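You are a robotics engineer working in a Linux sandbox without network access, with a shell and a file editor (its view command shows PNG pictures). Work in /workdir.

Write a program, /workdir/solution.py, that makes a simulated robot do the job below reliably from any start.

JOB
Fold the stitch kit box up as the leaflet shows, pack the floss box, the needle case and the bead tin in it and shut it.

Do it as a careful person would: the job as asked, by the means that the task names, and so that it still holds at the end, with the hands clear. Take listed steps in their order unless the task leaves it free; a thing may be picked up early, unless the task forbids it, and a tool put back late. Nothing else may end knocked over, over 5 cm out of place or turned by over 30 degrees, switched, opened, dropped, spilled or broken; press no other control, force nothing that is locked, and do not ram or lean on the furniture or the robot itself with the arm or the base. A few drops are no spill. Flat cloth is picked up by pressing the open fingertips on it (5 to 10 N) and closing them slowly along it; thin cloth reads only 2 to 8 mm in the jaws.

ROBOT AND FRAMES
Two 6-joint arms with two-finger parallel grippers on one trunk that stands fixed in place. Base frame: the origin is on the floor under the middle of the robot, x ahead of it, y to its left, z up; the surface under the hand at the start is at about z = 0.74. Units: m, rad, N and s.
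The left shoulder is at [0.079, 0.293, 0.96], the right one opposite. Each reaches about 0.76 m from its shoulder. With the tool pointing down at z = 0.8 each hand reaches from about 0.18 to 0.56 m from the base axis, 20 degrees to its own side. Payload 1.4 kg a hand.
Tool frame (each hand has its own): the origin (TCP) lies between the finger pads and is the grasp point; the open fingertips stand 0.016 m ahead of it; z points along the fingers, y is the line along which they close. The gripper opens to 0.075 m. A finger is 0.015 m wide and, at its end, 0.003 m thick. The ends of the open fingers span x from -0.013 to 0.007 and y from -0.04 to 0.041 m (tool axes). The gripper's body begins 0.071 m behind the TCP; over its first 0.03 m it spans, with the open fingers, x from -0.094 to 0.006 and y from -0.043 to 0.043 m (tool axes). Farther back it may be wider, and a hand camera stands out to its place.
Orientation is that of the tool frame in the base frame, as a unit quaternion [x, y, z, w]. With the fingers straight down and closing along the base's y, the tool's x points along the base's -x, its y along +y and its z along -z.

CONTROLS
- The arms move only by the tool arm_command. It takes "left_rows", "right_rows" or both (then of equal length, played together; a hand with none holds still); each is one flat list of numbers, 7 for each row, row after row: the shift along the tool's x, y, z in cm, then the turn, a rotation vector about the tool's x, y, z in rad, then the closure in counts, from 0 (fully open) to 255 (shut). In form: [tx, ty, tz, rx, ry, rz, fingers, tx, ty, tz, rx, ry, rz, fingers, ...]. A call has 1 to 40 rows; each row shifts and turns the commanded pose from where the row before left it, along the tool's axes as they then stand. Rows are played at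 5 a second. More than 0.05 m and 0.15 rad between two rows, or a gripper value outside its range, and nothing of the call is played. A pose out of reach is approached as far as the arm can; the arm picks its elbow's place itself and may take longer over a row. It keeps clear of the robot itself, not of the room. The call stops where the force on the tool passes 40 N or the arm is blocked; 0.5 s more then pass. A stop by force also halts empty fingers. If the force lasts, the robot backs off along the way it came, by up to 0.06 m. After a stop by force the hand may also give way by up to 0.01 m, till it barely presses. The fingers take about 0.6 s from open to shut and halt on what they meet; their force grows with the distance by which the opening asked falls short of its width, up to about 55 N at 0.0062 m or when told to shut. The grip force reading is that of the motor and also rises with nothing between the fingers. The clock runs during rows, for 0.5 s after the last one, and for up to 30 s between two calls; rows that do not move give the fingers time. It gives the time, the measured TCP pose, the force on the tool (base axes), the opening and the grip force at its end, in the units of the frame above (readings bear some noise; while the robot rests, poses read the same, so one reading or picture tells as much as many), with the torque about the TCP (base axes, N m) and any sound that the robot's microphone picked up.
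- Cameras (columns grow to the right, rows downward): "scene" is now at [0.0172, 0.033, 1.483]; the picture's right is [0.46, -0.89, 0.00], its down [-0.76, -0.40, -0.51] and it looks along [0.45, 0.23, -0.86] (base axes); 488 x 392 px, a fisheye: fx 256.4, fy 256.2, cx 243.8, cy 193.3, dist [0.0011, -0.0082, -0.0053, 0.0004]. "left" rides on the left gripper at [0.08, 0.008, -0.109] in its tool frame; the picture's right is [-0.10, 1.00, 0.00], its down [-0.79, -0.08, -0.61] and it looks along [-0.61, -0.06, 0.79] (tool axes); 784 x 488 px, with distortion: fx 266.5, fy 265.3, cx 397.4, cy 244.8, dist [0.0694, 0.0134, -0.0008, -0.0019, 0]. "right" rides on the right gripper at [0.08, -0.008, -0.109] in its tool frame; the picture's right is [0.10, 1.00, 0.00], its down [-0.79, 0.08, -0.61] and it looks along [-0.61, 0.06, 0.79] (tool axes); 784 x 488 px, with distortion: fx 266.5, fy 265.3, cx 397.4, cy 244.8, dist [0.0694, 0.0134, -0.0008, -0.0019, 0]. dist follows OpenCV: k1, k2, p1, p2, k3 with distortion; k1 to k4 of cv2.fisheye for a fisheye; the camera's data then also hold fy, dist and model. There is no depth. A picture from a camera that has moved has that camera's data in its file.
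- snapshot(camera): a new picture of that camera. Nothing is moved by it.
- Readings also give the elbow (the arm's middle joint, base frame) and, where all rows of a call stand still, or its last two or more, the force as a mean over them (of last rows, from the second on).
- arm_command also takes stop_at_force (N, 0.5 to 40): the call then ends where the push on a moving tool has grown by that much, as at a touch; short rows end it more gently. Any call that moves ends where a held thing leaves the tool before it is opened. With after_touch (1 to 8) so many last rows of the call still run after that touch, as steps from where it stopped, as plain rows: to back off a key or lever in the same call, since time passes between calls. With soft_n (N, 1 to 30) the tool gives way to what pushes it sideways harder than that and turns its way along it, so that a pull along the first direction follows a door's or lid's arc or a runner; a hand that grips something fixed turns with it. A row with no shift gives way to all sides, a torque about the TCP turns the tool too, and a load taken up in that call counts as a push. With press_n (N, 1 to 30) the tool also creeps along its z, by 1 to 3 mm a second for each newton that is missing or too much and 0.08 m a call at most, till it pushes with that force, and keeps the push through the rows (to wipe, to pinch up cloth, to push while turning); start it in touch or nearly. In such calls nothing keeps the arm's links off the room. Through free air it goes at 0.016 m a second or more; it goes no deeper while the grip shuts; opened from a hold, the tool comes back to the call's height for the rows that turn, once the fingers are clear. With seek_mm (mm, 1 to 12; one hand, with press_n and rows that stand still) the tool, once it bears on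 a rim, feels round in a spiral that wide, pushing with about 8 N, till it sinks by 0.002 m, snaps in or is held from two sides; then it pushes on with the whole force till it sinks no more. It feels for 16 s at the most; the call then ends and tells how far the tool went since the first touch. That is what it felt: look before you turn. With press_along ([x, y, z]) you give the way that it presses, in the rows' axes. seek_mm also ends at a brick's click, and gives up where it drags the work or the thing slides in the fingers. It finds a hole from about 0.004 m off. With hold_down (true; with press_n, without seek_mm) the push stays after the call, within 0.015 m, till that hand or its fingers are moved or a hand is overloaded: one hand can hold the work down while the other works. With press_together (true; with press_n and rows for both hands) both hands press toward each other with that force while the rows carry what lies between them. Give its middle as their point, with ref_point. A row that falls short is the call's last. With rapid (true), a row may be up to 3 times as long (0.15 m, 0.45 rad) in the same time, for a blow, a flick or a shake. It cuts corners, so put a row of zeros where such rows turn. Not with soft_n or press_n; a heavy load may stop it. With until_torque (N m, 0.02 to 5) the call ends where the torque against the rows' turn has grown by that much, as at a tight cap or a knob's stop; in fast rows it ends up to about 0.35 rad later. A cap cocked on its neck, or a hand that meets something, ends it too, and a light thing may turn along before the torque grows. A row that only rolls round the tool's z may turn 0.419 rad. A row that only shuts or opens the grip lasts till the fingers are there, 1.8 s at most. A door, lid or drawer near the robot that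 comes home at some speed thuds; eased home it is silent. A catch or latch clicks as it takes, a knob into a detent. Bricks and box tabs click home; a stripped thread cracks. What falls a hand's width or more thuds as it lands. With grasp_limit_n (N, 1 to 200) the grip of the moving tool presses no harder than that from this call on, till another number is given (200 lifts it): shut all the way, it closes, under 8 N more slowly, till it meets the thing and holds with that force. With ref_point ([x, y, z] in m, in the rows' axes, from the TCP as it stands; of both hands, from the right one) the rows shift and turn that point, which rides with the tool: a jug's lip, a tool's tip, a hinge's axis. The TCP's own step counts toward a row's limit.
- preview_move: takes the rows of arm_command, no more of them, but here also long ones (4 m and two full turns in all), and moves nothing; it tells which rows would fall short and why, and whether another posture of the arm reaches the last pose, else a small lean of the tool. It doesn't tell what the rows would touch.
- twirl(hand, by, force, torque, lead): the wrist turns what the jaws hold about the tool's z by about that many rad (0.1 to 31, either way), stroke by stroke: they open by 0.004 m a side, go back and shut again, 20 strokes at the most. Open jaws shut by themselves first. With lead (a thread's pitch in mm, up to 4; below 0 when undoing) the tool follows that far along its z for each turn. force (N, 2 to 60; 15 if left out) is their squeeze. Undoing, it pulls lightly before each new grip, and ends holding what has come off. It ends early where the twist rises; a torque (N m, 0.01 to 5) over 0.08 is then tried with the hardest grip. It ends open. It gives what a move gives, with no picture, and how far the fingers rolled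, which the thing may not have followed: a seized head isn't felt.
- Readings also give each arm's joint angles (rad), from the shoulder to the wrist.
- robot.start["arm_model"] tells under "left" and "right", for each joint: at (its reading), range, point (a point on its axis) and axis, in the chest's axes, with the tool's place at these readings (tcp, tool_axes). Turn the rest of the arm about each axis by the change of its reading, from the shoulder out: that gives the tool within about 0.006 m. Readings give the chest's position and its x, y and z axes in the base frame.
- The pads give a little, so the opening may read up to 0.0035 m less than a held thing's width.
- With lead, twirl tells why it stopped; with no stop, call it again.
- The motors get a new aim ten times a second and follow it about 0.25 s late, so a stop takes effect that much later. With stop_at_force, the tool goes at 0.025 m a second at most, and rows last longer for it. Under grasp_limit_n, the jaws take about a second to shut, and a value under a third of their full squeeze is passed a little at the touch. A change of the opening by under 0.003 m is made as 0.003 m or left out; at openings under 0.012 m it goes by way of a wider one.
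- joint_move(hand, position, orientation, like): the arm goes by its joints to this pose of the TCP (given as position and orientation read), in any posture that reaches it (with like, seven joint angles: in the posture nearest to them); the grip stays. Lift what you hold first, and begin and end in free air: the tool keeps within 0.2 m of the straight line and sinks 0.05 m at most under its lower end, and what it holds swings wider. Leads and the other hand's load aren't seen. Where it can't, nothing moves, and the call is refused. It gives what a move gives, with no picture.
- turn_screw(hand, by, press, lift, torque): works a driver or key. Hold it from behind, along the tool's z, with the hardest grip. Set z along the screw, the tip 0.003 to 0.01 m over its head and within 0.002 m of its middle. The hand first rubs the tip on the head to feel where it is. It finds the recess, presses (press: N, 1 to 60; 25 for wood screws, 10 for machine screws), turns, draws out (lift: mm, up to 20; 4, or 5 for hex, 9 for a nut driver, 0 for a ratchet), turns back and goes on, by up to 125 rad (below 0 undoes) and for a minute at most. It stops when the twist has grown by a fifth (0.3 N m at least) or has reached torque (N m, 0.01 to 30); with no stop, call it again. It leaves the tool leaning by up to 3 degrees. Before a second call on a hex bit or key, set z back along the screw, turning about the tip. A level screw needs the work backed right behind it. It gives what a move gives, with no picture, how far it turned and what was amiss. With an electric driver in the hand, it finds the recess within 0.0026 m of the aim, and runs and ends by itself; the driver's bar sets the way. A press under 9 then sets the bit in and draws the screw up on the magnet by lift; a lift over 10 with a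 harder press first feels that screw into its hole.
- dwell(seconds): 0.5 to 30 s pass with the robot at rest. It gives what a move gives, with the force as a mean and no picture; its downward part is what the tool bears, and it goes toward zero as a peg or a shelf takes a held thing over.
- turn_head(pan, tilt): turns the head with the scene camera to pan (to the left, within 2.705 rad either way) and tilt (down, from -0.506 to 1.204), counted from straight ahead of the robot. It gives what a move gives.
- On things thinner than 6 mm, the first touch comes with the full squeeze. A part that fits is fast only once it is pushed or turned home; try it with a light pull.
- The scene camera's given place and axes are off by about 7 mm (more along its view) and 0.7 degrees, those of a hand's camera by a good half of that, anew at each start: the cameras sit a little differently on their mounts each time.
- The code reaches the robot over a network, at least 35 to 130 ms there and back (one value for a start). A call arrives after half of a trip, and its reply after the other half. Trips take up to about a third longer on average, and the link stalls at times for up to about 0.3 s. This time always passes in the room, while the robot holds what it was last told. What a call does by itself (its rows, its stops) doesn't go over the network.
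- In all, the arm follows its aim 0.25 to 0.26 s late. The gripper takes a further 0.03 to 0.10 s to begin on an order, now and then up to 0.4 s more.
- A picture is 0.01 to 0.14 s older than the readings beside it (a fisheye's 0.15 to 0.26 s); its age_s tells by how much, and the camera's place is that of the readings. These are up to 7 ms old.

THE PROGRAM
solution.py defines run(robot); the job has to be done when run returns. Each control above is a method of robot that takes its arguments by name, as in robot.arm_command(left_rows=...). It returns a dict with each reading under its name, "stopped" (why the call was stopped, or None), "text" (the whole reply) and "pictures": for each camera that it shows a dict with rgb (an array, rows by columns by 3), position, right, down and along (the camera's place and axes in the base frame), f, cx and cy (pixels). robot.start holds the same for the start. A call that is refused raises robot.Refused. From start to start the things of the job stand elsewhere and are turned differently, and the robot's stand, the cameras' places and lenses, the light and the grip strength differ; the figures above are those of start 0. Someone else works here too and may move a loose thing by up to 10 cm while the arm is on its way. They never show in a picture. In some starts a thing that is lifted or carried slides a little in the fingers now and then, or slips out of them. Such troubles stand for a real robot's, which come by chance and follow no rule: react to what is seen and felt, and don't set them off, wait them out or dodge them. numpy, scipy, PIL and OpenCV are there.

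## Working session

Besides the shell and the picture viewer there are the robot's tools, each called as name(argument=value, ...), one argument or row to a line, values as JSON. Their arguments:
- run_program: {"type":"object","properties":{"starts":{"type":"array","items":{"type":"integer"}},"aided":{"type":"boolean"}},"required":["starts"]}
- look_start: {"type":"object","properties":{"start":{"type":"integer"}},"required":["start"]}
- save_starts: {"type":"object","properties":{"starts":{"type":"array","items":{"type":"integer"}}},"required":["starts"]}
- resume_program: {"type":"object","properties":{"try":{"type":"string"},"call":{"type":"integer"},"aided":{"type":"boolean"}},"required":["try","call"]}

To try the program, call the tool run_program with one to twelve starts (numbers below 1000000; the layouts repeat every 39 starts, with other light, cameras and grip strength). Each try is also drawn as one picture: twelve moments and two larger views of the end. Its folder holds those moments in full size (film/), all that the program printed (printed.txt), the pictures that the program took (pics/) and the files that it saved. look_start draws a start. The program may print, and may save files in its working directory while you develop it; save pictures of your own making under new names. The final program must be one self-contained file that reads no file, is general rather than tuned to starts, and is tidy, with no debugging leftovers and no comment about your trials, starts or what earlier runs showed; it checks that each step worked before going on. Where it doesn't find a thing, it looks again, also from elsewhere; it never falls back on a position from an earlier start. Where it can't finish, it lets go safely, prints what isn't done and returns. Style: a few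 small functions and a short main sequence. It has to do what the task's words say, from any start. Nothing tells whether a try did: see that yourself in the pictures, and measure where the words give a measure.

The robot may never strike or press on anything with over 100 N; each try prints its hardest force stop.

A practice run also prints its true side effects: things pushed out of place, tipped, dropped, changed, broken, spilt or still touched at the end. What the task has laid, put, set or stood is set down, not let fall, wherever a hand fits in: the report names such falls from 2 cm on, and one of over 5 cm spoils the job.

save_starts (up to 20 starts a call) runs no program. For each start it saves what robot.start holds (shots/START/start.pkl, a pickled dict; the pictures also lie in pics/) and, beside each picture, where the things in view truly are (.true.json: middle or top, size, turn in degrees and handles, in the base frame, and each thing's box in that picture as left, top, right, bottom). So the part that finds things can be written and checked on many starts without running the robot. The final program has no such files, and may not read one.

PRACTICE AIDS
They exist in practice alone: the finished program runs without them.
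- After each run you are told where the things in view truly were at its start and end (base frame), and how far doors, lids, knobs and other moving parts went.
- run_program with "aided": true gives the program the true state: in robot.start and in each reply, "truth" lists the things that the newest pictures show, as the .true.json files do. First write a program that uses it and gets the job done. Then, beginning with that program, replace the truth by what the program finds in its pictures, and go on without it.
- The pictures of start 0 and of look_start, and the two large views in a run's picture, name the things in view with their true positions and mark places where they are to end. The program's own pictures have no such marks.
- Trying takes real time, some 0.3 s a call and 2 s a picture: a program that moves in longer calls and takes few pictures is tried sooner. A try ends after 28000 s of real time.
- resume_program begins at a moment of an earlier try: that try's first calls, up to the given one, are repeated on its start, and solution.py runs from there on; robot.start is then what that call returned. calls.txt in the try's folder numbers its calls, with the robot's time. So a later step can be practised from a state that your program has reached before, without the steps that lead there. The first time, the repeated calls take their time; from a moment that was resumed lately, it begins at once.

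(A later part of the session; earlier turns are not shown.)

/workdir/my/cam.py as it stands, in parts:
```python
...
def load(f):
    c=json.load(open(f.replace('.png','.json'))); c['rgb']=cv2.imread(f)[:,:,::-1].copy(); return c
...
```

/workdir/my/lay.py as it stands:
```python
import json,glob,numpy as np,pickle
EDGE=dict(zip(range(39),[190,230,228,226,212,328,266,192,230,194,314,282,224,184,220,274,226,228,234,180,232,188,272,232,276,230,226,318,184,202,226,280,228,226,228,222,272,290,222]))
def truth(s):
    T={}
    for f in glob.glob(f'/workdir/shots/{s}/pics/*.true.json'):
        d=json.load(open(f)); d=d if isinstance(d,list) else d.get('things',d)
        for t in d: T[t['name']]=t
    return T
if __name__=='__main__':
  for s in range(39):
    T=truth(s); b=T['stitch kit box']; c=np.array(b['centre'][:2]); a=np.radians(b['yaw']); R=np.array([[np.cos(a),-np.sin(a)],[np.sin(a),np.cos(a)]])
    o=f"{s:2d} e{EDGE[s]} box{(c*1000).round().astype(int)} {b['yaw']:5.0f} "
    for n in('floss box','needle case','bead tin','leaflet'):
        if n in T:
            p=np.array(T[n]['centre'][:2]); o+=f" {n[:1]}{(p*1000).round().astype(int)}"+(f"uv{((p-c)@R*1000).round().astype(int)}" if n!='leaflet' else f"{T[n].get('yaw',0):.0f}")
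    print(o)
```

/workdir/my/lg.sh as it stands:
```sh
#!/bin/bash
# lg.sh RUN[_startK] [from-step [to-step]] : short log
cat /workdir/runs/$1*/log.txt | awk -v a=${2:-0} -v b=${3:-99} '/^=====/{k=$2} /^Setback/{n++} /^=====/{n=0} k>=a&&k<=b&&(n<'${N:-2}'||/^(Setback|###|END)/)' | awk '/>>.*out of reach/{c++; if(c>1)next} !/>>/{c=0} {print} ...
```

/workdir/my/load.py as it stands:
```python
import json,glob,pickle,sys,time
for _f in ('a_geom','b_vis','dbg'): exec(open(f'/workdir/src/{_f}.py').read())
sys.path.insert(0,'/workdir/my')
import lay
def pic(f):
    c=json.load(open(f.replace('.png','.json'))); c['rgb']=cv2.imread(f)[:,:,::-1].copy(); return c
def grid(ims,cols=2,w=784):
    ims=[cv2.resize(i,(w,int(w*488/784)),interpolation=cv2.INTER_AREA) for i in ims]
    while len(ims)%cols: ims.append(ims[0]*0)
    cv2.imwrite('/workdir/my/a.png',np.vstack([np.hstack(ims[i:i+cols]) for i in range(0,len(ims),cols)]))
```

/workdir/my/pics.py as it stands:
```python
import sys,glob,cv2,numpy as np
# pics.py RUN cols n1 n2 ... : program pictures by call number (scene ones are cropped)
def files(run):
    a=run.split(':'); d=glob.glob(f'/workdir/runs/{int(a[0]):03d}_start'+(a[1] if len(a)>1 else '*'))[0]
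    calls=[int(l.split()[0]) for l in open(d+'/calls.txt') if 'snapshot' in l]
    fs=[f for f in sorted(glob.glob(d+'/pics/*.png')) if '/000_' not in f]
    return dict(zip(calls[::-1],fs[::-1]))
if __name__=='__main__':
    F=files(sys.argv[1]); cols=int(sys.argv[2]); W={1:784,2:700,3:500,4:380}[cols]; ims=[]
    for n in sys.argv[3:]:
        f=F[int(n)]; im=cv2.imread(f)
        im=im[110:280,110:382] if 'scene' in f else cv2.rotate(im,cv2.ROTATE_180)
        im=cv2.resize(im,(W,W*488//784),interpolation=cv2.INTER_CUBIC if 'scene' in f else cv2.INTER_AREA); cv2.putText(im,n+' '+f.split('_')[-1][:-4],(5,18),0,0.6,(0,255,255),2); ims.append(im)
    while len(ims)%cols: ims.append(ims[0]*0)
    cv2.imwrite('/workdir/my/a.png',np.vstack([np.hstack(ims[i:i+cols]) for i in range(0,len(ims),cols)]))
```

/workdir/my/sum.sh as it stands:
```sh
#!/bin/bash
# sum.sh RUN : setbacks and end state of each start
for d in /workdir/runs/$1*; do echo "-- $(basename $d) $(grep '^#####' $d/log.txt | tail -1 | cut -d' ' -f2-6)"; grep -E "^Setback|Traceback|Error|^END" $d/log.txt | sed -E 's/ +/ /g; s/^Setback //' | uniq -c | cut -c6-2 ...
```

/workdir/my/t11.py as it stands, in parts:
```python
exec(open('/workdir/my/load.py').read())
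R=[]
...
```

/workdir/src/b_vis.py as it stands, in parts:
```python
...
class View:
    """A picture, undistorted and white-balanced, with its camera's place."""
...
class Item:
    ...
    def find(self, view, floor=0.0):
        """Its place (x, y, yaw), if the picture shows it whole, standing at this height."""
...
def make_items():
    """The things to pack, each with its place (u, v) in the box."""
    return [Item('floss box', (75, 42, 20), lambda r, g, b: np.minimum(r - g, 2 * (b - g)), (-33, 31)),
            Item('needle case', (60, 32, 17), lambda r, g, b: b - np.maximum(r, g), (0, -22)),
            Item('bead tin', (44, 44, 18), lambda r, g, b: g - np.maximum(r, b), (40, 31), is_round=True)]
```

run_program(
  starts=[0,10,23,5,28,29],
  aided=true,
)

```text
start 0: the program ran to its end; ended at 742 s after 350 calls; force stops 3, the hardest at 40 N; side effects: none; picture: runs/059_start0/film.png
truly, at the start (base frame, m): stitch kit box middle [0.4, 0.207, 0.741], turned 4.0 degrees; floss box middle [0.424, -0.243, 0.75], turned 23.0 degrees; stitch kit box inside top [0.4, 0.209, 0.743], turned 4.0 degrees; needle case middle [0.5, -0.041, 0.748], turned -158.0 degrees; bead tin middle [0.31, -0.041, 0.749], turned 11.0 degrees; stitch kit box left side middle [0.289, 0.2, 0.741], turned to 0.0 degrees (shut 90.0, open 0.0); stitch kit box front wall middle [0.406, 0.112, 0.741], turned to -0.0 degrees (shut 90.0, open 0.0); stitch kit box left front ear middle [0.296, 0.103, 0.741], turned to -0.0 degrees (shut 90.0, open 0.0); stitch kit box wall top middle [0.408, 0.085, 0.741], turned to -0.0 degrees (shut 90.0, open 0.0); stitch kit box inner wall middle [0.41, 0.058, 0.741], turned to 0.0 degrees (shut 90.0, open 0.0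); stitch kit box back wall middle [0.393, 0.303, 0.741], turned to -0.0 degrees (shut 90.0, open 0.0); stitch kit box left back ear middle [0.283, 0.295, 0.741], turned to 0.0 degrees (shut 90.0, open 0.0); stitch kit box right side middle [0.51, 0.215, 0.741], turned to 0.0 degrees (shut 90.0, open 0.0); stitch kit box right front ear middle [0.517, 0.118, 0.741], turned to -0.0 degrees (shut 90.0, open 0.0); stitch kit box right back ear middle [0.503, 0.31, 0.741], turned to 0.0 degrees (shut 90.0, open 0.0); stitch kit box lid middle [0.387, 0.393, 0.741], turned to 0.0 degrees (shut 90.0, open 0.0)
truly, at the end (base frame, m): stitch kit box middle [0.402, -0.017, 0.741], turned 9.0 degrees; stitch kit box inside top [0.401, -0.016, 0.743], turned 9.0 degrees; stitch kit box wall top middle [0.413, -0.085, 0.79], turned to 85.5 degrees (shut 90.0, open 0.0); stitch kit box front wall middle [0.413, -0.088, 0.766], turned to 89.4 degrees (shut 90.0, open 0.0); stitch kit box inner wall middle [0.412, -0.081, 0.766], turned to 93.6 degrees (shut 90.0, open 0.0); stitch kit box lid flap middle [0.411, -0.077, 0.769], turned to 86.6 degrees (shut 90.0, open 0.0); stitch kit box back wall middle [0.39, 0.054, 0.766], turned to 87.5 degrees (shut 90.0, open 0.0); stitch kit box left back ear middle [0.332, 0.04, 0.766], turned to 90.4 degrees (shut 90.0, open 0.0); stitch kit box right back ear middle [0.449, 0.059, 0.766], turned to 90.5 degrees (shut 90.0, open 0.0); stitch kit box left side middle [0.316, -0.031, 0.766], turned to 89.9 degrees (shut 90.0, open 0.0); stitch kit box left lid wing middle [0.32, -0.026, 0.771], turned to 90.6 degrees (shut 90.0, open 0.0); stitch kit box lid middle [0.4, -0.01, 0.789], turned to 93.1 degrees (shut 90.0, open 0.0); stitch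 kit box right lid wing middle [0.481, 0.0, 0.771], turned to 93.1 degrees (shut 90.0, open 0.0); stitch kit box right side middle [0.487, -0.003, 0.766], turned to 89.7 degrees (shut 90.0, open 0.0); leaflet middle [0.727, 0.243, 0.873], turned -89.0 degrees
truly, parts that move: stitch kit box left side turns from 90 (shut) to 0 (open) degrees: 0 at the start, 0 to 159.4 on the way, 89.9 at the end; stitch kit box front wall turns from 90 (shut) to 0 (open) degrees: -0 at the start, -0 to 90.5 on the way, 89.4 at the end; stitch kit box left front ear turns from 90 (shut) to 0 (open) degrees: -0 at the start, -74 to 145.6 on the way, 89.6 at the end; stitch kit box wall top turns from 90 (shut) to 0 (open) degrees: -0 at the start, -0 to 97.5 on the way, 85.5 at the end; stitch kit box inner wall turns from 90 (shut) to 0 (open) degrees: 0 at the start, 0 to 100.2 on the way, 93.6 at the end; stitch kit box back wall turns from 90 (shut) to 0 (open) degrees: -0 at the start, -1 to 90.6 on the way, 87.5 at the end; stitch kit box left back ear turns from 90 (shut) to 0 (open) degrees: 0 at the start, -74 to 172 on the way, 90.4 at the end; stitch kit box right side turns from 90 (shut) to 0 (open) degrees: 0 at the start, 0 to 146.7 on the way, 89.7 at the end

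start 10: the program ran to its end; ended at 795 s after 390 calls; force stops 3, the hardest at 40 N; side effects: none; picture: runs/059_start10/film.png
truly, at the start (base frame, m): stitch kit box middle [0.488, 0.161, 0.741], turned 20.0 degrees; floss box middle [0.42, -0.067, 0.75], turned -179.0 degrees; stitch kit box inside top [0.487, 0.162, 0.743], turned 20.0 degrees; needle case middle [0.658, 0.004, 0.748], turned 132.0 degrees; bead tin middle [0.672, -0.085, 0.749], turned -88.0 degrees; stitch kit box left side middle [0.383, 0.123, 0.741], turned to 0.0 degrees (shut 90.0, open 0.0); stitch kit box left back ear middle [0.351, 0.213, 0.741], turned to 0.0 degrees (shut 90.0, open 0.0); stitch kit box left front ear middle [0.416, 0.032, 0.741], turned to -0.0 degrees (shut 90.0, open 0.0); stitch kit box left lid wing middle [0.329, 0.305, 0.741], turned to 0.0 degrees (shut 90.0, open 0.0); stitch kit box back wall middle [0.455, 0.251, 0.741], turned to -0.0 degrees (shut 90.0, open 0.0); stitch kit box front wall middle [0.52, 0.07, 0.741], turned to -0.0 degrees (shut 90.0, open 0.0); stitch kit box lid middle [0.425, 0.336, 0.741], turned to -0.0 degrees (shut 90.0, open 0.0); stitch kit box wall top middle [0.529, 0.045, 0.741], turned to -0.0 degrees (shut 90.0, open 0.0); stitch kit box inner wall middle [0.538, 0.019, 0.741], turned to 0.0 degrees (shut 90.0, open 0.0); stitch kit box right side middle [0.592, 0.198, 0.741], turned to 0.0 degrees (shut 90.0, open 0.0); stitch kit box right back ear middle [0.559, 0.288, 0.741], turned to 0.0 degrees (shut 90.0, open 0.0)
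truly, at the end (base frame, m): stitch kit box middle [0.391, -0.009, 0.741], turned 9.0 degrees; floss box middle [0.369, 0.028, 0.753], turned -171.0 degrees; stitch kit box inside top [0.391, -0.008, 0.743], turned 9.0 degrees; needle case middle [0.397, -0.032, 0.751], turned 10.0 degrees; bead tin middle [0.42, 0.018, 0.764], turned -92.0 degrees; stitch kit box lid flap middle [0.353, 0.219, 0.838], turned to 75.6 degrees (shut 90.0, open 0.0); stitch kit box lid middle [0.363, 0.163, 0.791], turned to -0.6 degrees (shut 90.0, open 0.0); stitch kit box left lid wing middle [0.283, 0.145, 0.808], turned to 91.8 degrees (shut 90.0, open 0.0); stitch kit box right lid wing middle [0.443, 0.172, 0.808], turned to 92.9 degrees (shut 90.0, open 0.0); stitch kit box wall top middle [0.402, -0.077, 0.79], turned to 84.9 degrees (shut 90.0, open 0.0); stitch kit box front wall middle [0.403, -0.08, 0.766], turned to 89.4 degrees (shut 90.0, open 0.0); stitch kit box inner wall middle [0.402, -0.073, 0.766], turned to 94.2 degrees (shut 90.0, open 0.0); stitch kit box back wall middle [0.376, 0.083, 0.752], turned to 25.8 degrees (shut 90.0, open 0.0); stitch kit box left back ear middle [0.322, 0.048, 0.765], turned to 89.9 degrees (shut 90.0, open 0.0); stitch kit box right back ear middle [0.439, 0.065, 0.765], turned to 94.8 degrees (shut 90.0, open 0.0); stitch kit box left side middle [0.306, -0.023, 0.766], turned to 91.6 degrees (shut 90.0, open 0.0)
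truly, parts that move: stitch kit box left side turns from 90 (shut) to 0 (open) degrees: 0 at the start, 0 to 145.2 on the way, 91.6 at the end; stitch kit box left back ear turns from 90 (shut) to 0 (open) degrees: 0 at the start, -25.2 to 172 on the way, 89.9 at the end; stitch kit box left front ear turns from 90 (shut) to 0 (open) degrees: -0 at the start, -25.2 to 147.1 on the way, 89.6 at the end; stitch kit box left lid wing turns from 90 (shut) to 0 (open) degrees: 0 at the start, -0.4 to 154.9 on the way, 91.8 at the end; stitch kit box back wall turns from 90 (shut) to 0 (open) degrees: -0 at the start, -3.9 to 83.3 on the way, 25.8 at the end; stitch kit box front wall turns from 90 (shut) to 0 (open) degrees: -0 at the start, -0 to 90.9 on the way, 89.4 at the end; stitch kit box lid turns from 90 (shut) to 0 (open) degrees: -0 at the start, -1.7 to 12.7 on the way, -0.6 at the end; stitch kit box wall top turns from 90 (shut) to 0 (open) degrees: -0 at the start, -0 to 97.7 on the way, 84.9 at the end

start 23: the program ran to its end; ended at 650 s after 304 calls; force stops 0; side effects: none; picture: runs/059_start23/film.png
truly, at the start (base frame, m): stitch kit box middle [0.386, -0.004, 0.741], turned -24.0 degrees; floss box middle [0.481, -0.32, 0.75], turned 116.0 degrees; stitch kit box inside top [0.387, -0.003, 0.743], turned -24.0 degrees; needle case middle [0.355, -0.272, 0.748], turned 93.0 degrees; bead tin middle [0.571, -0.189, 0.749], turned 32.0 degrees; stitch kit box left side middle [0.285, 0.041, 0.741], turned to 0.0 degrees (shut 90.0, open 0.0); stitch kit box left back ear middle [0.324, 0.128, 0.741], turned to 0.0 degrees (shut 90.0, open 0.0); stitch kit box left front ear middle [0.246, -0.048, 0.741],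 turned to -0.0 degrees (shut 90.0, open 0.0); stitch kit box inner wall middle [0.326, -0.141, 0.741], turned to 0.0 degrees (shut 90.0, open 0.0); stitch kit box back wall middle [0.425, 0.084, 0.741], turned to -0.0 degrees (shut 90.0, open 0.0); stitch kit box front wall middle [0.348, -0.092, 0.741], turned to -0.0 degrees (shut 90.0, open 0.0); stitch kit box wall top middle [0.336, -0.117, 0.741], turned to -0.0 degrees (shut 90.0, open 0.0); stitch kit box left lid wing middle [0.371, 0.209, 0.741], turned to 0.0 degrees (shut 90.0, open 0.0); stitch kit box right front ear middle [0.448, -0.138, 0.741], turned to -0.0 degrees (shut 90.0, open 0.0); stitch kit box lid middle [0.462, 0.166, 0.741], turned to -0.0 degrees (shut 90.0, open 0.0); stitch kit box right side middle [0.488, -0.049, 0.741], turned to 0.0 degrees (shut 90.0, open 0.0)
truly, at the end (base frame, m): stitch kit box middle [0.405, -0.021, 0.741], turned 8.0 degrees; stitch kit box inside top [0.404, -0.019, 0.743], turned 8.0 degrees; stitch kit box left front ear middle [0.357, -0.096, 0.766], turned to 89.6 degrees (shut 90.0, open 0.0); stitch kit box wall top middle [0.414, -0.089, 0.79], turned to 82.3 degrees (shut 90.0, open 0.0); stitch kit box front wall middle [0.414, -0.092, 0.766], turned to 89.5 degrees (shut 90.0, open 0.0); stitch kit box inner wall middle [0.413, -0.085, 0.767], turned to 96.7 degrees (shut 90.0, open 0.0); stitch kit box lid flap middle [0.413, -0.08, 0.771], turned to 87.3 degrees (shut 90.0, open 0.0); stitch kit box back wall middle [0.395, 0.051, 0.766], turned to 87.4 degrees (shut 90.0, open 0.0); stitch kit box left back ear middle [0.336, 0.039, 0.766], turned to 90.0 degrees (shut 90.0, open 0.0); stitch kit box left side middle [0.319, -0.032, 0.766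], turned to 89.7 degrees (shut 90.0, open 0.0); stitch kit box left lid wing middle [0.323, -0.028, 0.772], turned to 90.5 degrees (shut 90.0, open 0.0); stitch kit box right back ear middle [0.454, 0.055, 0.765], turned to 89.6 degrees (shut 90.0, open 0.0); stitch kit box lid middle [0.404, -0.014, 0.79], turned to 92.3 degrees (shut 90.0, open 0.0); stitch kit box right lid wing middle [0.484, -0.006, 0.772], turned to 94.0 degrees (shut 90.0, open 0.0); stitch kit box right side middle [0.49, -0.009, 0.766], turned to 90.1 degrees (shut 90.0, open 0.0); leaflet middle [0.717, 0.089, 0.873], turned -92.0 degrees
truly, parts that move: stitch kit box left side turns from 90 (shut) to 0 (open) degrees: 0 at the start, 0 to 159.5 on the way, 89.7 at the end; stitch kit box left back ear turns from 90 (shut) to 0 (open) degrees: 0 at the start, -74.4 to 172 on the way, 90 at the end; stitch kit box left front ear turns from 90 (shut) to 0 (open) degrees: -0 at the start, -71.1 to 147.8 on the way, 89.6 at the end; stitch kit box inner wall turns from 90 (shut) to 0 (open) degrees: 0 at the start, -1.4 to 109.5 on the way, 96.7 at the end; stitch kit box back wall turns from 90 (shut) to 0 (open) degrees: -0 at the start, -1 to 90.6 on the way, 87.4 at the end; stitch kit box front wall turns from 90 (shut) to 0 (open) degrees: -0 at the start, -0.1 to 90.6 on the way, 89.5 at the end; stitch kit box wall top turns from 90 (shut) to 0 (open) degrees: -0 at the start, -0 to 98.1 on the way, 82.3 at the end; stitch kit box left lid wing turns from 90 (shut) to 0 (open) degrees: 0 at the start, -0.7 to 152.5 on the way, 90.5 at the end

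start 5: the program ran to its end; ended at 692 s after 317 calls; force stops 0; side effects: none; picture: runs/059_start5/film.png
truly, at the start (base frame, m): stitch kit box middle [0.474, 0.173, 0.741], turned 39.0 degrees; floss box middle [0.518, -0.09, 0.75], turned 1.0 degrees; stitch kit box inside top [0.473, 0.175, 0.743], turned 39.0 degrees; needle case middle [0.69, 0.023, 0.748], turned 82.0 degrees; bead tin middle [0.361, -0.033, 0.749], turned -153.0 degrees; stitch kit box left back ear middle [0.328, 0.177, 0.741], turned to 0.0 degrees (shut 90.0, open 0.0); stitch kit box back wall middle [0.414, 0.248, 0.741], turned to -0.0 degrees (shut 90.0, open 0.0); stitch kit box left lid wing middle [0.277, 0.257, 0.741], turned to 0.0 degrees (shut 90.0, open 0.0); stitch kit box lid middle [0.357, 0.318, 0.741], turned to -0.0 degrees (shut 90.0, open 0.0); stitch kit box left side middle [0.388, 0.103, 0.741], turned to 0.0 degrees (shut 90.0, open 0.0); stitch kit box lid flap middle [0.302, 0.384, 0.741], turned to 0.0 degrees (shut 90.0, open 0.0); stitch kit box right back ear middle [0.5, 0.317, 0.741], turned to 0.0 degrees (shut 90.0, open 0.0); stitch kit box right lid wing middle [0.432, 0.383, 0.741], turned to 0.0 degrees (shut 90.0, open 0.0); stitch kit box right side middle [0.56, 0.243, 0.741], turned to -0.0 degrees (shut 90.0, open 0.0); stitch kit box left front ear middle [0.45, 0.028, 0.741], turned to -0.0 degrees (shut 90.0, open 0.0); stitch kit box front wall middle [0.535, 0.099, 0.741], turned to -0.0 degrees (shut 90.0, open 0.0)
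truly, at the end (base frame, m): stitch kit box middle [0.404, -0.021, 0.741], turned 10.0 degrees; stitch kit box inside top [0.404, -0.019, 0.743], turned 10.0 degrees; stitch kit box wall top middle [0.416, -0.088, 0.79], turned to 83.2 degrees (shut 90.0, open 0.0); stitch kit box front wall middle [0.417, -0.091, 0.766], turned to 89.4 degrees (shut 90.0, open 0.0); stitch kit box inner wall middle [0.416, -0.084, 0.767], turned to 95.9 degrees (shut 90.0, open 0.0); stitch kit box lid flap middle [0.415, -0.08, 0.771], turned to 87.3 degrees (shut 90.0, open 0.0); stitch kit box back wall middle [0.391, 0.051, 0.766], turned to 87.4 degrees (shut 90.0, open 0.0); stitch kit box left back ear middle [0.334, 0.036, 0.765], turned to 90.2 degrees (shut 90.0, open 0.0); stitch kit box left side middle [0.319, -0.036, 0.766], turned to 90.7 degrees (shut 90.0, open 0.0); stitch kit box left lid wing middle [0.323, -0.031, 0.772], turned to 90.3 degrees (shut 90.0, open 0.0); stitch kit box right back ear middle [0.451, 0.057, 0.765], turned to 89.6 degrees (shut 90.0, open 0.0); stitch kit box lid middle [0.403, -0.014, 0.79], turned to 92.3 degrees (shut 90.0, open 0.0); stitch kit box right lid wing middle [0.483, -0.003, 0.772], turned to 93.5 degrees (shut 90.0, open 0.0); stitch kit box right side middle [0.489, -0.006, 0.766], turned to 90.0 degrees (shut 90.0, open 0.0)
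truly, parts that move: stitch kit box left back ear turns from 90 (shut) to 0 (open) degrees: 0 at the start, -31.3 to 172 on the way, 90.2 at the end; stitch kit box back wall turns from 90 (shut) to 0 (open) degrees: -0 at the start, -1 to 90.6 on the way, 87.4 at the end; stitch kit box left lid wing turns from 90 (shut) to 0 (open) degrees: 0 at the start, -0.9 to 152.4 on the way, 90.3 at the end; stitch kit box lid turns from 90 (shut) to 0 (open) degrees: -0 at the start, -1.1 to 93 on the way, 92.3 at the end; stitch kit box left side turns from 90 (shut) to 0 (open) degrees: 0 at the start, 0 to 147.5 on the way, 90.7 at the end; stitch kit box lid flap turns from 90 (shut) to 0 (open) degrees: 0 at the start, -19.9 to 130.6 on the way, 87.3 at the end; stitch kit box right back ear turns from 90 (shut) to 0 (open) degrees: 0 at the start, -27.7 to 157.8 on the way, 89.6 at the end; stitch kit box right lid wing turns from 90 (shut) to 0 (open) degrees: 0 at the start, 0 to 157.2 on the way, 93.5 at the end

start 28: the program ran to its end; ended at 116 s after 60 calls; force stops 0; side effects: none; picture: runs/059_start28/film.png
truly, at the start (base frame, m): stitch kit box middle [0.363, 0.304, 0.741], turned -178.0 degrees; floss box middle [0.354, -0.146, 0.75], turned -149.0 degrees; stitch kit box inside top [0.363, 0.302, 0.743], turned -178.0 degrees; needle case middle [0.633, -0.051, 0.748], turned 33.0 degrees; bead tin middle [0.376, -0.031, 0.749], turned -89.0 degrees; stitch kit box back wall middle [0.366, 0.208, 0.741], turned to -0.0 degrees (shut 90.0, open 0.0); stitch kit box right back ear middle [0.256, 0.205, 0.741], turned to 0.0 degrees (shut 90.0, open 0.0); stitch kit box right side middle [0.253, 0.3, 0.741], turned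 to 0.0 degrees (shut 90.0, open 0.0); stitch kit box lid middle [0.369, 0.118, 0.741], turned to 0.0 degrees (shut 90.0, open 0.0); stitch kit box right lid wing middle [0.269, 0.112, 0.741], turned to 0.0 degrees (shut 90.0, open 0.0); stitch kit box left back ear middle [0.477, 0.212, 0.741], turned to 0.0 degrees (shut 90.0, open 0.0); stitch kit box front wall middle [0.36, 0.399, 0.741], turned to -0.0 degrees (shut 90.0, open 0.0); stitch kit box right front ear middle [0.25, 0.398, 0.741], turned to -0.0 degrees (shut 90.0, open 0.0); stitch kit box left side middle [0.474, 0.307, 0.741], turned to 0.0 degrees (shut 90.0, open 0.0); stitch kit box wall top middle [0.36, 0.427, 0.741], turned to -0.0 degrees (shut 90.0, open 0.0); stitch kit box left lid wing middle [0.469, 0.118, 0.741], turned to 0.0 degrees (shut 90.0, open 0.0)
truly, at the end (base frame, m): stitch kit box middle [0.363, 0.304, 0.741], turned -178.0 degrees; floss box middle [0.331, -0.34, 0.75], turned 172.0 degrees; stitch kit box inside top [0.363, 0.302, 0.743], turned -178.0 degrees; needle case middle [0.634, -0.052, 0.748], turned 34.0 degrees; bead tin middle [0.512, -0.338, 0.749], turned -136.0 degrees; stitch kit box back wall middle [0.366, 0.208, 0.741], turned to -0.0 degrees (shut 90.0, open 0.0); stitch kit box right side middle [0.253, 0.3, 0.741], turned to 0.0 degrees (shut 90.0, open 0.0); stitch kit box right back ear middle [0.256, 0.205, 0.741], turned to 0.0 degrees (shut 90.0, open 0.0); stitch kit box front wall middle [0.36, 0.399, 0.741], turned to -0.0 degrees (shut 90.0, open 0.0); stitch kit box left side middle [0.474, 0.307, 0.741], turned to 0.0 degrees (shut 90.0, open 0.0); stitch kit box lid middle [0.369, 0.118, 0.741], turned to 0.0 degrees (shut 90.0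, open 0.0); stitch kit box right front ear middle [0.25, 0.398, 0.741], turned to -0.0 degrees (shut 90.0, open 0.0); stitch kit box left back ear middle [0.477, 0.212, 0.741], turned to 0.0 degrees (shut 90.0, open 0.0); stitch kit box right lid wing middle [0.269, 0.112, 0.741], turned to 0.0 degrees (shut 90.0, open 0.0); stitch kit box wall top middle [0.36, 0.427, 0.741], turned to -0.0 degrees (shut 90.0, open 0.0); stitch kit box inner wall middle [0.359, 0.454, 0.741], turned to 0.0 degrees (shut 90.0, open 0.0)
truly, parts that move: stitch kit box back wall turns from 90 (shut) to 0 (open) degrees: -0 at the start, -0 to -0 on the way, -0 at the end; stitch kit box right back ear turns from 90 (shut) to 0 (open) degrees: 0 at the start, 0 to 0 on the way, 0 at the end; stitch kit box right side turns from 90 (shut) to 0 (open) degrees: 0 at the start, 0 to 0 on the way, 0 at the end; stitch kit box lid turns from 90 (shut) to 0 (open) degrees: 0 at the start, 0 to 0 on the way, 0 at the end; stitch kit box right lid wing turns from 90 (shut) to 0 (open) degrees: 0 at the start, 0 to 0 on the way, 0 at the end; stitch kit box left back ear turns from 90 (shut) to 0 (open) degrees: 0 at the start, 0 to 0 on the way, 0 at the end; stitch kit box front wall turns from 90 (shut) to 0 (open) degrees: -0 at the start, -0 to -0 on the way, -0 at the end; stitch kit box right front ear turns from 90 (shut) to 0 (open) degrees: -0 at the start, -0 to -0 on the way, -0 at the end

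start 29: the program ran to its end; ended at 716 s after 351 calls; force stops 3, the hardest at 40 N; side effects: none; picture: runs/059_start29/film.png
truly, at the start (base frame, m): stitch kit box middle [0.35, 0.064, 0.741], turned -142.0 degrees; floss box middle [0.269, -0.297, 0.75], turned 59.0 degrees; stitch kit box inside top [0.351, 0.063, 0.743], turned -142.0 degrees; needle case middle [0.456, -0.246, 0.748], turned 178.0 degrees; bead tin middle [0.281, -0.165, 0.749], turned 53.0 degrees; stitch kit box right side middle [0.263, -0.004, 0.741], turned to 0.0 degrees (shut 90.0, open 0.0); stitch kit box right front ear middle [0.203, 0.073, 0.741], turned to -0.0 degrees (shut 90.0, open 0.0); stitch kit box right back ear middle [0.321, -0.079, 0.741], turned to 0.0 degrees (shut 90.0, open 0.0); stitch kit box front wall middle [0.291, 0.14, 0.741], turned to -0.0 degrees (shut 90.0, open 0.0); stitch kit box right lid wing middle [0.387, -0.147, 0.741], turned to 0.0 degrees (shut 90.0, open 0.0); stitch kit box wall top middle [0.274, 0.161, 0.741], turned to -0.0 degrees (shut 90.0, open 0.0); stitch kit box back wall middle [0.409, -0.011, 0.741], turned to -0.0 degrees (shut 90.0, open 0.0); stitch kit box inner wall middle [0.258, 0.183, 0.741], turned to 0.0 degrees (shut 90.0, open 0.0); stitch kit box left side middle [0.437, 0.132, 0.741], turned to 0.0 degrees (shut 90.0, open 0.0); stitch kit box left front ear middle [0.377, 0.209, 0.741], turned to -0.0 degrees (shut 90.0, open 0.0); stitch kit box lid middle [0.465, -0.083, 0.741], turned to 0.0 degrees (shut 90.0, open 0.0)
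truly, at the end (base frame, m): stitch kit box middle [0.394, -0.009, 0.741], turned 11.0 degrees; stitch kit box inside top [0.394, -0.007, 0.743], turned 11.0 degrees; stitch kit box left front ear middle [0.351, -0.087, 0.766], turned to 89.6 degrees (shut 90.0, open 0.0); stitch kit box wall top middle [0.407, -0.076, 0.79], turned to 86.2 degrees (shut 90.0, open 0.0); stitch kit box back wall middle [0.38, 0.063, 0.766], turned to 87.5 degrees (shut 90.0, open 0.0); stitch kit box front wall middle [0.408, -0.079, 0.766], turned to 89.4 degrees (shut 90.0, open 0.0); stitch kit box left back ear middle [0.322, 0.047, 0.766], turned to 89.5 degrees (shut 90.0, open 0.0); stitch kit box inner wall middle [0.406, -0.072, 0.766], turned to 92.9 degrees (shut 90.0, open 0.0); stitch kit box right back ear middle [0.439, 0.07, 0.766], turned to 90.3 degrees (shut 90.0, open 0.0); stitch kit box lid flap middle [0.406, -0.068, 0.768], turned to 86.4 degrees (shut 90.0, open 0.0); stitch kit box left side middle [0.309, -0.025, 0.766], turned to 89.8 degrees (shut 90.0, open 0.0); stitch kit box left lid wing middle [0.313, -0.02, 0.77], turned to 91.0 degrees (shut 90.0, open 0.0); stitch kit box lid middle [0.393, -0.002, 0.789], turned to 93.3 degrees (shut 90.0, open 0.0); stitch kit box right lid wing middle [0.473, 0.011, 0.77], turned to 92.8 degrees (shut 90.0, open 0.0); stitch kit box right side middle [0.479, 0.008, 0.766], turned to 89.5 degrees (shut 90.0, open 0.0); leaflet middle [0.688, 0.261, 0.873], turned -78.0 degrees
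truly, parts that move: stitch kit box right side turns from 90 (shut) to 0 (open) degrees: 0 at the start, 0 to 141.9 on the way, 89.5 at the end; stitch kit box right front ear turns from 90 (shut) to 0 (open) degrees: -0 at the start, -15.8 to 150.1 on the way, 89.6 at the end; stitch kit box right back ear turns from 90 (shut) to 0 (open) degrees: 0 at the start, -15.8 to 168.4 on the way, 90.3 at the end; stitch kit box front wall turns from 90 (shut) to 0 (open) degrees: -0 at the start, -0.1 to 90.5 on the way, 89.4 at the end; stitch kit box right lid wing turns from 90 (shut) to 0 (open) degrees: 0 at the start, 0 to 156.5 on the way, 92.8 at the end; stitch kit box wall top turns from 90 (shut) to 0 (open) degrees: -0 at the start, -0 to 97.5 on the way, 86.2 at the end; stitch kit box back wall turns from 90 (shut) to 0 (open) degrees: -0 at the start, -1 to 90.5 on the way, 87.5 at the end; stitch kit box inner wall turns from 90 (shut) to 0 (open) degrees: 0 at the start, 0 to 101 on the way, 92.9 at the end
```

```bash
cd /workdir; my/sum.sh 059
```

```text
-- 059_start0 16 call 346 t734 True
 1 (fold up the left side): stopped in row 10 (right hand): the force on the tool passed its limit at 40 N (the readings are from after the stop); the commanded pose is now the measured one
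 1 (fold up the left side): stopped in row 9 (right hand): the force on the tool passed its limit at 40 N (the readings are from after the stop); the commanded pose is now the measured one
 1 (fold up the left side): stopped in row 11 (right hand): the force on the tool passed its limit at 40 N (the readings are from after the stop); the commanded pose is now the measured one
 1 END box[402. -17. 1.] 9 t0 BW88 LID93 FL87 LLW91 RLW93 fuv[-31 29 13]-1? nuv[ 2 -25 11]0? buv[41 34 12]-37?
-- 059_start10 15 call 386 t788 False
 1 (fold up the left side): stopped in row 10 (right hand): the force on the tool passed its limit at 40 N (the readings are from after the stop); the commanded pose is now the measured one
 1 (fold up the left side): stopped in row 11 (right hand): the force on the tool passed its limit at 40 N (the readings are from after the stop); the commanded pose is now the measured one
 1 (fold up the left side): stopped in row 9 (right hand): the force on the tool passed its limit at 40 N (the readings are from after the stop); the commanded pose is now the measured one
 1 (pack the floss box): the floss box is not where it was
 1 (pack the bead tin): the bead tin is not seen in the box
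 3 (pack the bead tin): the bead tin is not seen
 1 END box[391. -9. 1.] 9 t0 WT84.9 BW26 FL76 LLW92 RLW93 fuv[-16 40 13]0 nuv[ 2 -24 11]1 buv[33 22 24]79t44
-- 059_start23 16 call 300 t643 True
 1 END box[405. -21. 1.] 8 t0 WT82.3 IW96.7 BW87 LID92 FL87 LLW90 RLW94 fuv[-32 28 13]0? nuv[ 1 -20 11]1? buv[39 32 12]17?
-- 059_start28 1 call 56 t108 False
 1 (make room): the needle case is not in the fingers
 3 (make room): the needle case is not where it was
 1 END box[363. 304. 1.] -178 t0 f[ 331 -340 10]-8 n[634 -52 8]34 b[ 512 -338 9]44
-- 059_start29 16 call 347 t708 True
 3 (fold up the left side): stopped in row 10 (right hand): the force on the tool passed its limit at 40 N (the readings are from after the stop); the commanded pose is now the measured one
 1 END box[394. -9. 1.] 11 t0 BW88 LID93 FL86 LLW91 RLW93 fuv[-37 35 13]2? nuv[ -5 -25 11]3? buv[33 32 12]28?
-- 059_start5 16 call 313 t684 True
 1 END box[404. -21. 1.] 10 t0 WT83.2 IW95.9 BW87 LID92 FL87 LLW90 RLW94 fuv[-33 27 13]-2? nuv[ 1 -25 11]0? buv[38 28 12]-17?
```

```bash
cd /workdir; N=2 my/lg.sh 059_start0 2 3 | cut -c1-130;  echo; N=2 my/lg.sh 059_start10 13 15; N=3 my/lg.sh 059_start28 1 1 | tail -12
```

```text
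===== 2 fold up the left side
 41 look n138 [402.1 210.2 3.8] l[5 3 1 0 0 1] | box[400 207 1] 4
 42 dragged t87 l[3.6 28.2 4.6] F[4 -3 -6] | box[372 12 1] 3
 44 look n431 [375.5 16.5 3.1] share 0.92 | box[372 12 1] 3
 46 look n134 [374.8 15.2 2.9] l[4 3 0 0 1 1] | box[372 12 1] 3
 47 dragged t98 l[84.1 122.1 2.9] F[-3 3 -7] r[-95.2 -125.6 5.8] F[2 -3 -3] | box[384 5 2] 79
 49 look n322 [387.7 10.6 79.7] share 0.76 | box[384 5 2] 80
 51 look n182 [386.5 8.7 80.1] l[4 4 0 0 1 1] | box[384 5 2] 80
 52 dragged t104 l[111.6 95.8 3.5] F[-1 6 -4] r[-109.2 -105.6 5.5] F[1 -7 -5] | box[379 -4 1] 91
 54 look n326 [382 1.7 90.8] share 0.72 | box[379 -4 2] 91
 57 look n128 [381.8 -2 90.7] l[3 7 -1 0 1 1] | box[379 -4 2] 91
 60 look n130 [381.1 -0.8 90.5] r[1 1 -1 -1 -1 -1] | box[379 -4 1] 91
 61 in t118 r[-96.2 -0.7 2.6] F[11 -4 -4] w61 l[26.6 -3.5 1.4] F[-6 0 -20] | box[379 -4 1] 91
 63 up 57 t124 r[-78.9 -0.8 40.6] F[10 -1 -4] w61 l[26.7 -3.5 1.5] F[-7 -1 -19] | box[379 -4 1] 91 LS51
 >>66 stopped in row 10 (right hand): the force on the tool passed its limit at 40 N (the readings are from after the stop)
Setback (fold up the left side): stopped in row 10 (right hand): the force on the tool passed its limit at 40 N (the readings are 
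 70 look n358 [383.6 1.2 90.8] share 0.74 | box[379 -4 1] 91 LS22
 73 look n674 [381.6 1.2 90.8] LS20 l[5 4 -2 -1 0 1] r[5 3 -3 -1 -1 -1] | box[379 -4 1] 91 LS22
 76 look n128 [381.7 -2.1 90.7] l[4 6 -1 0 1 1] | box[379 -4 1] 91 LS22
 78 look n86 [381.8 -0.6 90.8] LS20 r[3 1 -2 -1 -1 -1] | box[379 -4 1] 91 LS22
 >>80 stopped in row 9 (right hand): the force on the tool passed its limit at 40 N (the readings are from after the stop)
Setback (fold up the left side): stopped in row 9 (right hand): the force on the tool passed its limit at 40 N (the readings are f
Setback (fold up the left side): stopped in row 11 (right hand): the force on the tool passed its limit at 40 N (the readings are 
##### 2 call 125 t227 True box[379 -5 1] 91 LS94
===== 3 fold up the right side
128 look n108 [380.8 -1.6 91.1] r[1 3 0 -3 -1 -1] | box[379 -5 1] 91 LS94
131 look n134 [380.2 -1.8 90.8] l[2 7 -2 0 0 1] | box[379 -6 1] 91 LS94
132 in t242 l[103.8 0.5 1.3] F[-10 -1 -6] w60 r[-17.2 -0.1 2.9] F[7 -1 -20] | box[379 -6 1] 91 LS94
134 up 44 t248 l[92.8 0.2 32.1] F[-7 5 -1] w61 r[-17.4 -0.1 3 ] F[5 -1 -19] | box[379 -6 1] 91 LS94 RS40
135 up 48 t248 l[90 0.8 33.9] F[-14 -6 -4] w61 r[-17.4 -0.1 3 ] F[6 0 -20] | box[379 -6 1] 91 LS94 RS44
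138 under t256 l[130 0.8 -1.9] F[-3 -1 -3] | box[379 -6 1] 91 LS94 RS18
139 over 19 2 t257 l[125.3 0.6 13 ] F[-1 2 6] | box[379 -6 1] 91 LS94 RS34
140 over 37 3 t259 l[118 0.7 21.7] F[-3 2 4] | box[379 -6 1] 91 LS94 RS48
141 over 61 5 t260 l[106.6 0.8 29.9] F[-5 -1 5] | box[379 -6 1] 91 LS94 RS65
142 over 91 5 t262 l[90.1 0.8 33.6] F[-4 3 2] | box[379 -6 1] 91 LS94
143 over 121 5 t263 l[71.6 0.5 32.9] F[-5 -2 -2] | box[379 -6 1] 91 LS94 RS120
144 over 141 5 t265 l[62.3 0.9 24.8] F[-6 -6 -9] | box[379 -6 1] 91 LS94 RS138 RFE-5 RBE-5
145 over 146 6 t266 l[60.5 0.8 21.8] F[-6 -1 -10] | box[379 -6 1] 91 LS94 RS142
146 over 148 8 t267 l[59.9 0.9 20.4] F[-5 0 -11] | box[379 -6 1] 91 LS94 RS144
147 over 150 10 t268 l[59.1 1.1 19.6] F[-4 -2 -14] | box[379 -6 1] 91 LS94 RS145
153 look n423 [381.4 -1.1 90.5] r[1 4 -1 -3 -1 -1] l[1 4 1 0 1 1] m0.04 | box[379 -6 1] 91 LS94
##### 3 call 153 t279 True box[379 -6 1] 91 LS94

===== 13 pack the floss box
302 slid t646 r[-21.9 -70 19.5] F[-2 -2 -7] w9 | box[406 -9 3] 8 t1 BW29 FL76? LBE99 LLW92 RLW93
305 found f[521.1 -352 -5.8] n[384.9 -351.7 -7 ] b[440.9 -279.3 114.9] | f[521 -353 10]-6 n[384 -352 8]-9 b[442 -281 9]76
307 hover [548.8 -365.2 -5.9] lean 0 | f[555 -373 10]-6 n[384 -352 8]-9 b[442 -281 9]76
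Setback (pack the floss box): the floss box is not where it was
311 look n397 [401.6 -4.6 8.5] share 1.04 | box[406 -9 1] 8 WT84.9 BW26 FL76 LBE99 LLW92 RLW93
313 found f[568.1 -378.8 -7.7] n[384.9 -351.7 -7 ] b[440.9 -279.3 114.9] | f[566 -379 10]-6 n[384 -352 8]-9 b[442 -281 9]76
315 hover [561.9 -378 -3.1] lean 12 | f[566 -379 10]-6 n[384 -352 8]-9 b[442 -281 9]76
316 grasped t672 r[566.4 -378 4 ] F[-1 0 -1] w42 | f[566 -380 10]-7 n[384 -352 8]-9 b[442 -281 9]76
319 look n166 [403.9 -6.5 9.7] r[-2 2 -1 4 -2 -1] | box[406 -9 1] 8 WT84.9 BW26 FL76? LBE99 LLW92 RLW93
319 held [358.8 22 10.6] [361 22.8 63.1] | fuv[-39 40 69]1 n[384 -352 8]-9 b[442 -281 9]76
320 down t682 r[-18.1 37.4 7.1] F[0 0 -4] w41 | fuv[-16 41 13]0 n[384 -352 8]-9 b[442 -281 9]76
322 look n167 [397.9 -10.9 11.5] r[4 6 1 2 -1 -1] | box[392 -11 1] 9 WT84.9 BW26 FL76? LLW92 RLW93
322 packed [375.9 28.2 10.8] | fuv[-17 41 13]0 n[384 -352 8]-9 b[442 -281 9]76
##### 13 call 322 t685 True box[392 -11 1] 9 WT84.9 BW26 FL76? LLW92 RLW93
===== 14 pack the needle case
324 found f[375.9 28.2 10.8] n[384.5 -351.5 172.7] b[440.9 -279.3 114.9] | fuv[-17 41 13]0 n[384 -352 8]-9 b[442 -281 9]76
326 hover [384.9 -343.9 -7.4] lean 0 | fuv[-17 41 13]0 n[384 -352 8]-9 b[442 -281 9]76
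327 grasped t697 r[387.6 -347.8 5.9] F[2 0 0] w31 | fuv[-17 41 13]0 n[384 -354 9]-9 b[442 -281 9]76
330 look n85 [395.3 -11.2 11.9] r[6 4 3 1 -1 -2] | box[392 -11 1] 9 WT84.9 BW26 FL76? LLW92? RLW93
330 held [402.9 -34.3 11 ] [405.1 -34.3 67.4] | fuv[-17 41 13]0 nuv[4 -25 67]1 b[442 -281 9]76
331 down t705 r[8.1 -22.4 11.6] F[-1 0 -5] w31 | fuv[-17 41 13]0 nuv[1 -23 12]1 b[442 -281 9]76
333 look n126 [394.6 -11.7 11.9] r[5 4 2 2 -1 -1] | box[392 -11 1] 9 WT84.9 BW26 FL76? LLW92 RLW93?
333 packed [400.9 -32.5 12.3] | fuv[-17 41 13]0 nuv[1 -23 11]1 b[442 -281 9]76
##### 14 call 333 t708 True box[392 -11 1] 9 WT84.9 BW26 FL76? LLW92 RLW93?
===== 15 pack the bead tin
335 found f[375.9 28.2 10.8] n[400.9 -32.5 12.3] b[440.9 -279.4 -5.1] | fuv[-17 41 13]0 nuv[1 -23 11]1 b[442 -281 9]76
337 hover [444.1 -277.6 58.8] lean 0 | fuv[-17 41 13]0 nuv[1 -23 11]1 b[442 -281 9]76
338 grasped t719 r[443.9 -276.9 4.9] F[0 -1 -1] w43 | fuv[-17 41 13]0 nuv[1 -23 11]1 b[442 -279 9]76
341 look n80 [390.7 -16 12.4] r[7 7 5 1 -1 -1] | box[392 -11 1] 9 WT84.9 BW26 FL76? LLW92 RLW93
341 held [435.6 28.4 119.8] [432.3 27.1 67.9] | fuv[-17 41 13]0 nuv[1 -23 11]1 buv[47 33 76]76t4
342 down t727 r[32 26.1 31.5] F[4 3 -10] w43 | fuv[-17 41 13]0 nuv[1 -23 11]1 buv[26 23 31]76
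344 look n96 [393.6 -13.3 12.5] r[2 2 1 1 0 -1] | box[391 -9 1] 9 WT84.9 BW26 FL76? LLW92? RLW93
344 packed None | fuv[-16 40 13]0 nuv[2 -24 11]1 buv[33 22 24]79t44
Setback (pack the bead tin): the bead tin is not seen in the box
348 look n346 [386.7 -7.8 10.6] share 0.77 | box[391 -9 1] 9 WT84.9 BW26 FL76 LLW92 RLW93
350 found f[375.9 28.2 10.8] n[400.9 -32.5 12.3] b[440.9 -279.4 -5.1] | fuv[-16 40 13]0 nuv[2 -24 11]1 buv[33 22 24]79t44
352 found f[375.9 28.2 10.8] n[400.9 -32.5 12.3] b[440.9 -279.4 -5.1] | fuv[-16 40 13]0 nuv[2 -24 11]1 buv[33 22 24]79t44
354 found f[375.9 28.2 10.8] n[400.9 -32.5 12.3] b[440.9 -279.4 -5.1] | fuv[-16 40 13]0 nuv[2 -24 11]1 buv[33 22 24]79t44
356 found f[375.9 28.2 10.8] n[400.9 -32.5 12.3] b[440.9 -279.4 -5.1] | fuv[-16 40 13]0 nuv[2 -24 11]1 buv[33 22 24]79t44
358 found f[375.9 28.2 10.8] n[400.9 -32.5 12.3] b[440.9 -279.4 -5.1] | fuv[-16 40 13]0 nuv[2 -24 11]1 buv[33 22 24]79t44
Setback (pack the bead tin): the bead tin is not seen
Setback (pack the bead tin): the bead tin is not seen
Setback (pack the bead tin): the bead tin is not seen
##### 15 call 386 t788 False box[391 -9 1] 9 WT84.9 BW26? FL76 LLW92 RLW93
END box[391 -9 1] 9 WT84.9 BW26 FL76 LLW92 RLW93 fuv[-16 40 13]0 nuv[2 -24 11]1 buv[33 22 24]79t44
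Setback (make room): the needle case is not in the fingers
 36 look n380 [361.6 305.9 -178.5] share 0.92 | box[363 304 1] -178
 38 found f[328.3 -339.9 -8.4] n[631.8 -50.5 36.9] b[506.7 -335.2 -3 ] | f[331 -340 10]-8 n[634 -52 8]34 b[512 -338 9]44
 40 hover None lean 34 | f[331 -340 10]-8 n[634 -52 8]34 b[512 -338 9]44
Setback (make room): the needle case is not where it was
 44 look n378 [361.7 305.8 -178.5] share 0.92 | box[363 304 1] -178
 46 found f[328.4 -340.1 -7.6] n[631.9 -50.4 36.6] b[506.7 -335.2 -3 ] | f[331 -340 10]-8 n[634 -52 8]34 b[512 -338 9]44
 48 hover None lean 34 | f[331 -340 10]-8 n[634 -52 8]34 b[512 -338 9]44
Setback (make room): the needle case is not where it was
Setback (make room): the needle case is not where it was
##### 1 call 56 t108 False box[363 304 1] -178
END box[363 304 1] -178 f[331 -340 10]-8 n[634 -52 8]34 b[512 -338 9]44
```

```bash
cd /workdir; N=1 my/lg.sh 059_start28 1 1 | tail -9 | head -4; python3 my/pics.py 059:28 2 31 40; cp my/a.png my/b.png;  python3 my/pics.py 059:10 2 319 322; python3 -c "
import cv2,numpy as np
cv2.imwrite('/workdir/my/a.png',np.vstack([cv2.imread('/workdir/my/b.png'),cv2.imread('/workdir/my/a.png')]))"; grep "#####" runs/059_start10/log.txt | cut -c1-30 | tail -5
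```

```text
 29 found f[328 -340.2 -6.6] n[630.8 -49.4 35.1] b[506.5 -335.2 54 ] | f[331 -340 10]-8 n[633 -51 8]33 b[512 -338 9]44
 31 hover [626.4 -63.1 33.3] lean 34 | f[331 -340 10]-8 n[633 -51 8]33 b[512 -338 9]44
 32 grasped t64 r[635.4 -52.5 13.9] F[7 3 0] | f[331 -340 10]-8 n[634 -52 8]34 b[512 -338 9]44
Setback (make room): the needle case is not in the fingers
##### 11 call 289 t610 True bo
##### 12 call 301 t645 True bo
##### 13 call 322 t685 True bo
##### 14 call 333 t708 True bo
##### 15 call 386 t788 False b
```

View /workdir/my/a.png

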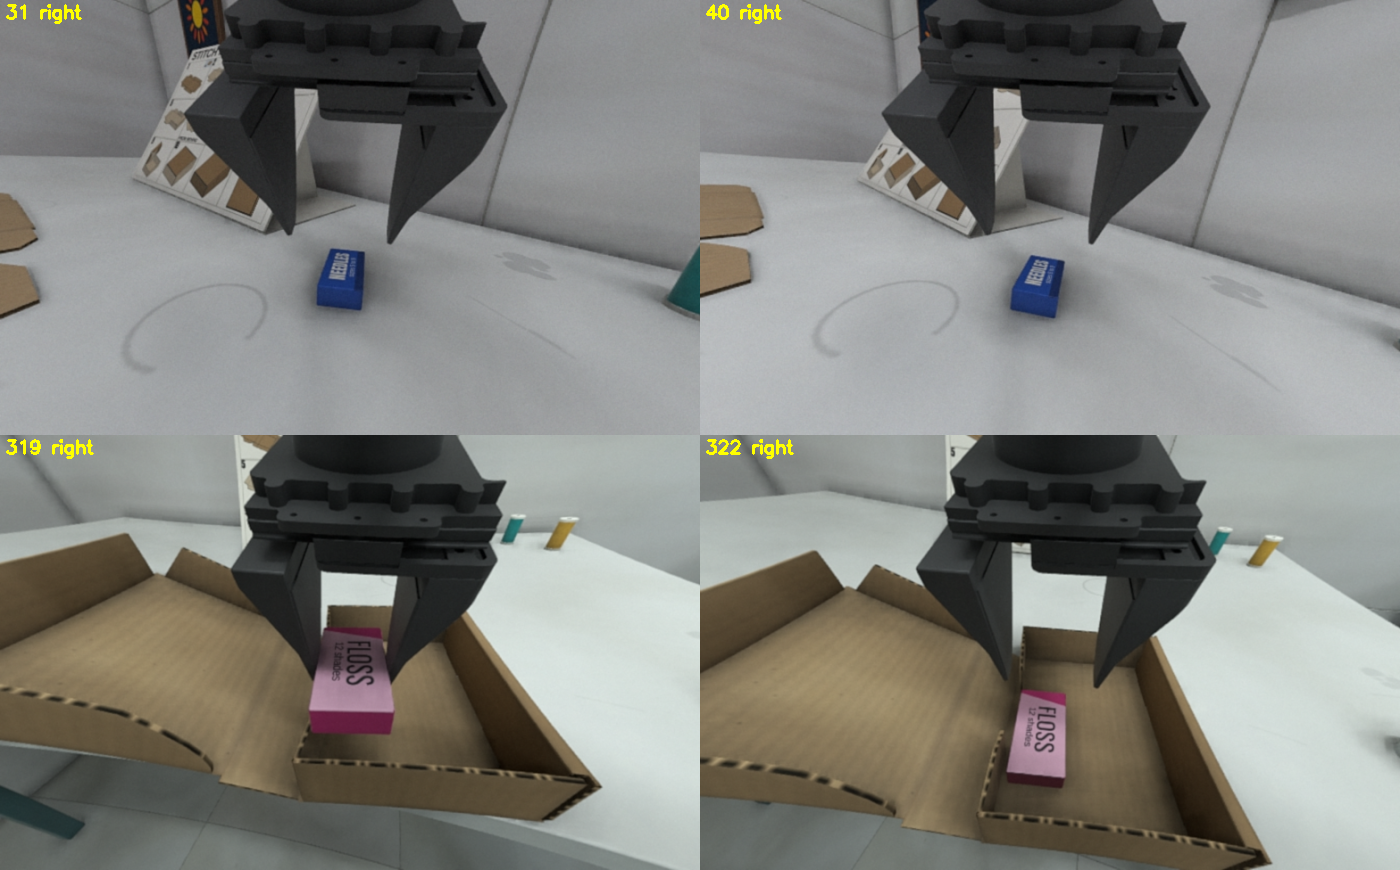

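```bash
cd /workdir; cat > my/t14.py <<'EOF'
exec(open('/workdir/my/load.py').read())
from pics import files
import scipy.optimize as so
F=files('059:28')
orig=least_squares
def ls(*a,**k):
    r=orig(*a,**k); print('   ',r.x, 'p80',np.percentile(abs(r.fun),80).round(2)); return r
least_squares=ls
for n in (31,40):
    v=View(pic(F[n])); it=make_items()[1]; print(n, it.find(v))
EOF
python3 my/t14.py
```

```text
    [627.  -56.8  30.6  -3.4] p80 1.19
    [627.  -56.8  30.6  -3.4] p80 1.19
    [623.2 -65.  137.7  -6.7] p80 9.56
    [617.8 -62.7   0.4 -10. ] p80 8.62
    [619.9 -63.3  57.3  -9.8] p80 10.25
    [617.8 -62.7 180.4 -10. ] p80 8.62
31 None
    [624.8 -60.2  31.   -3.8] p80 1.15
    [624.8 -60.2  31.   -3.8] p80 1.15
    [623.7 -62.7 148.6  -5.6] p80 8.44
    [615.2 -68.    2.  -10.5] p80 6.22
    [621.5 -61.9  52.8  -4.6] p80 8.49
    [613.7 -65.3  79.2 -10.3] p80 9.03
40 None
```

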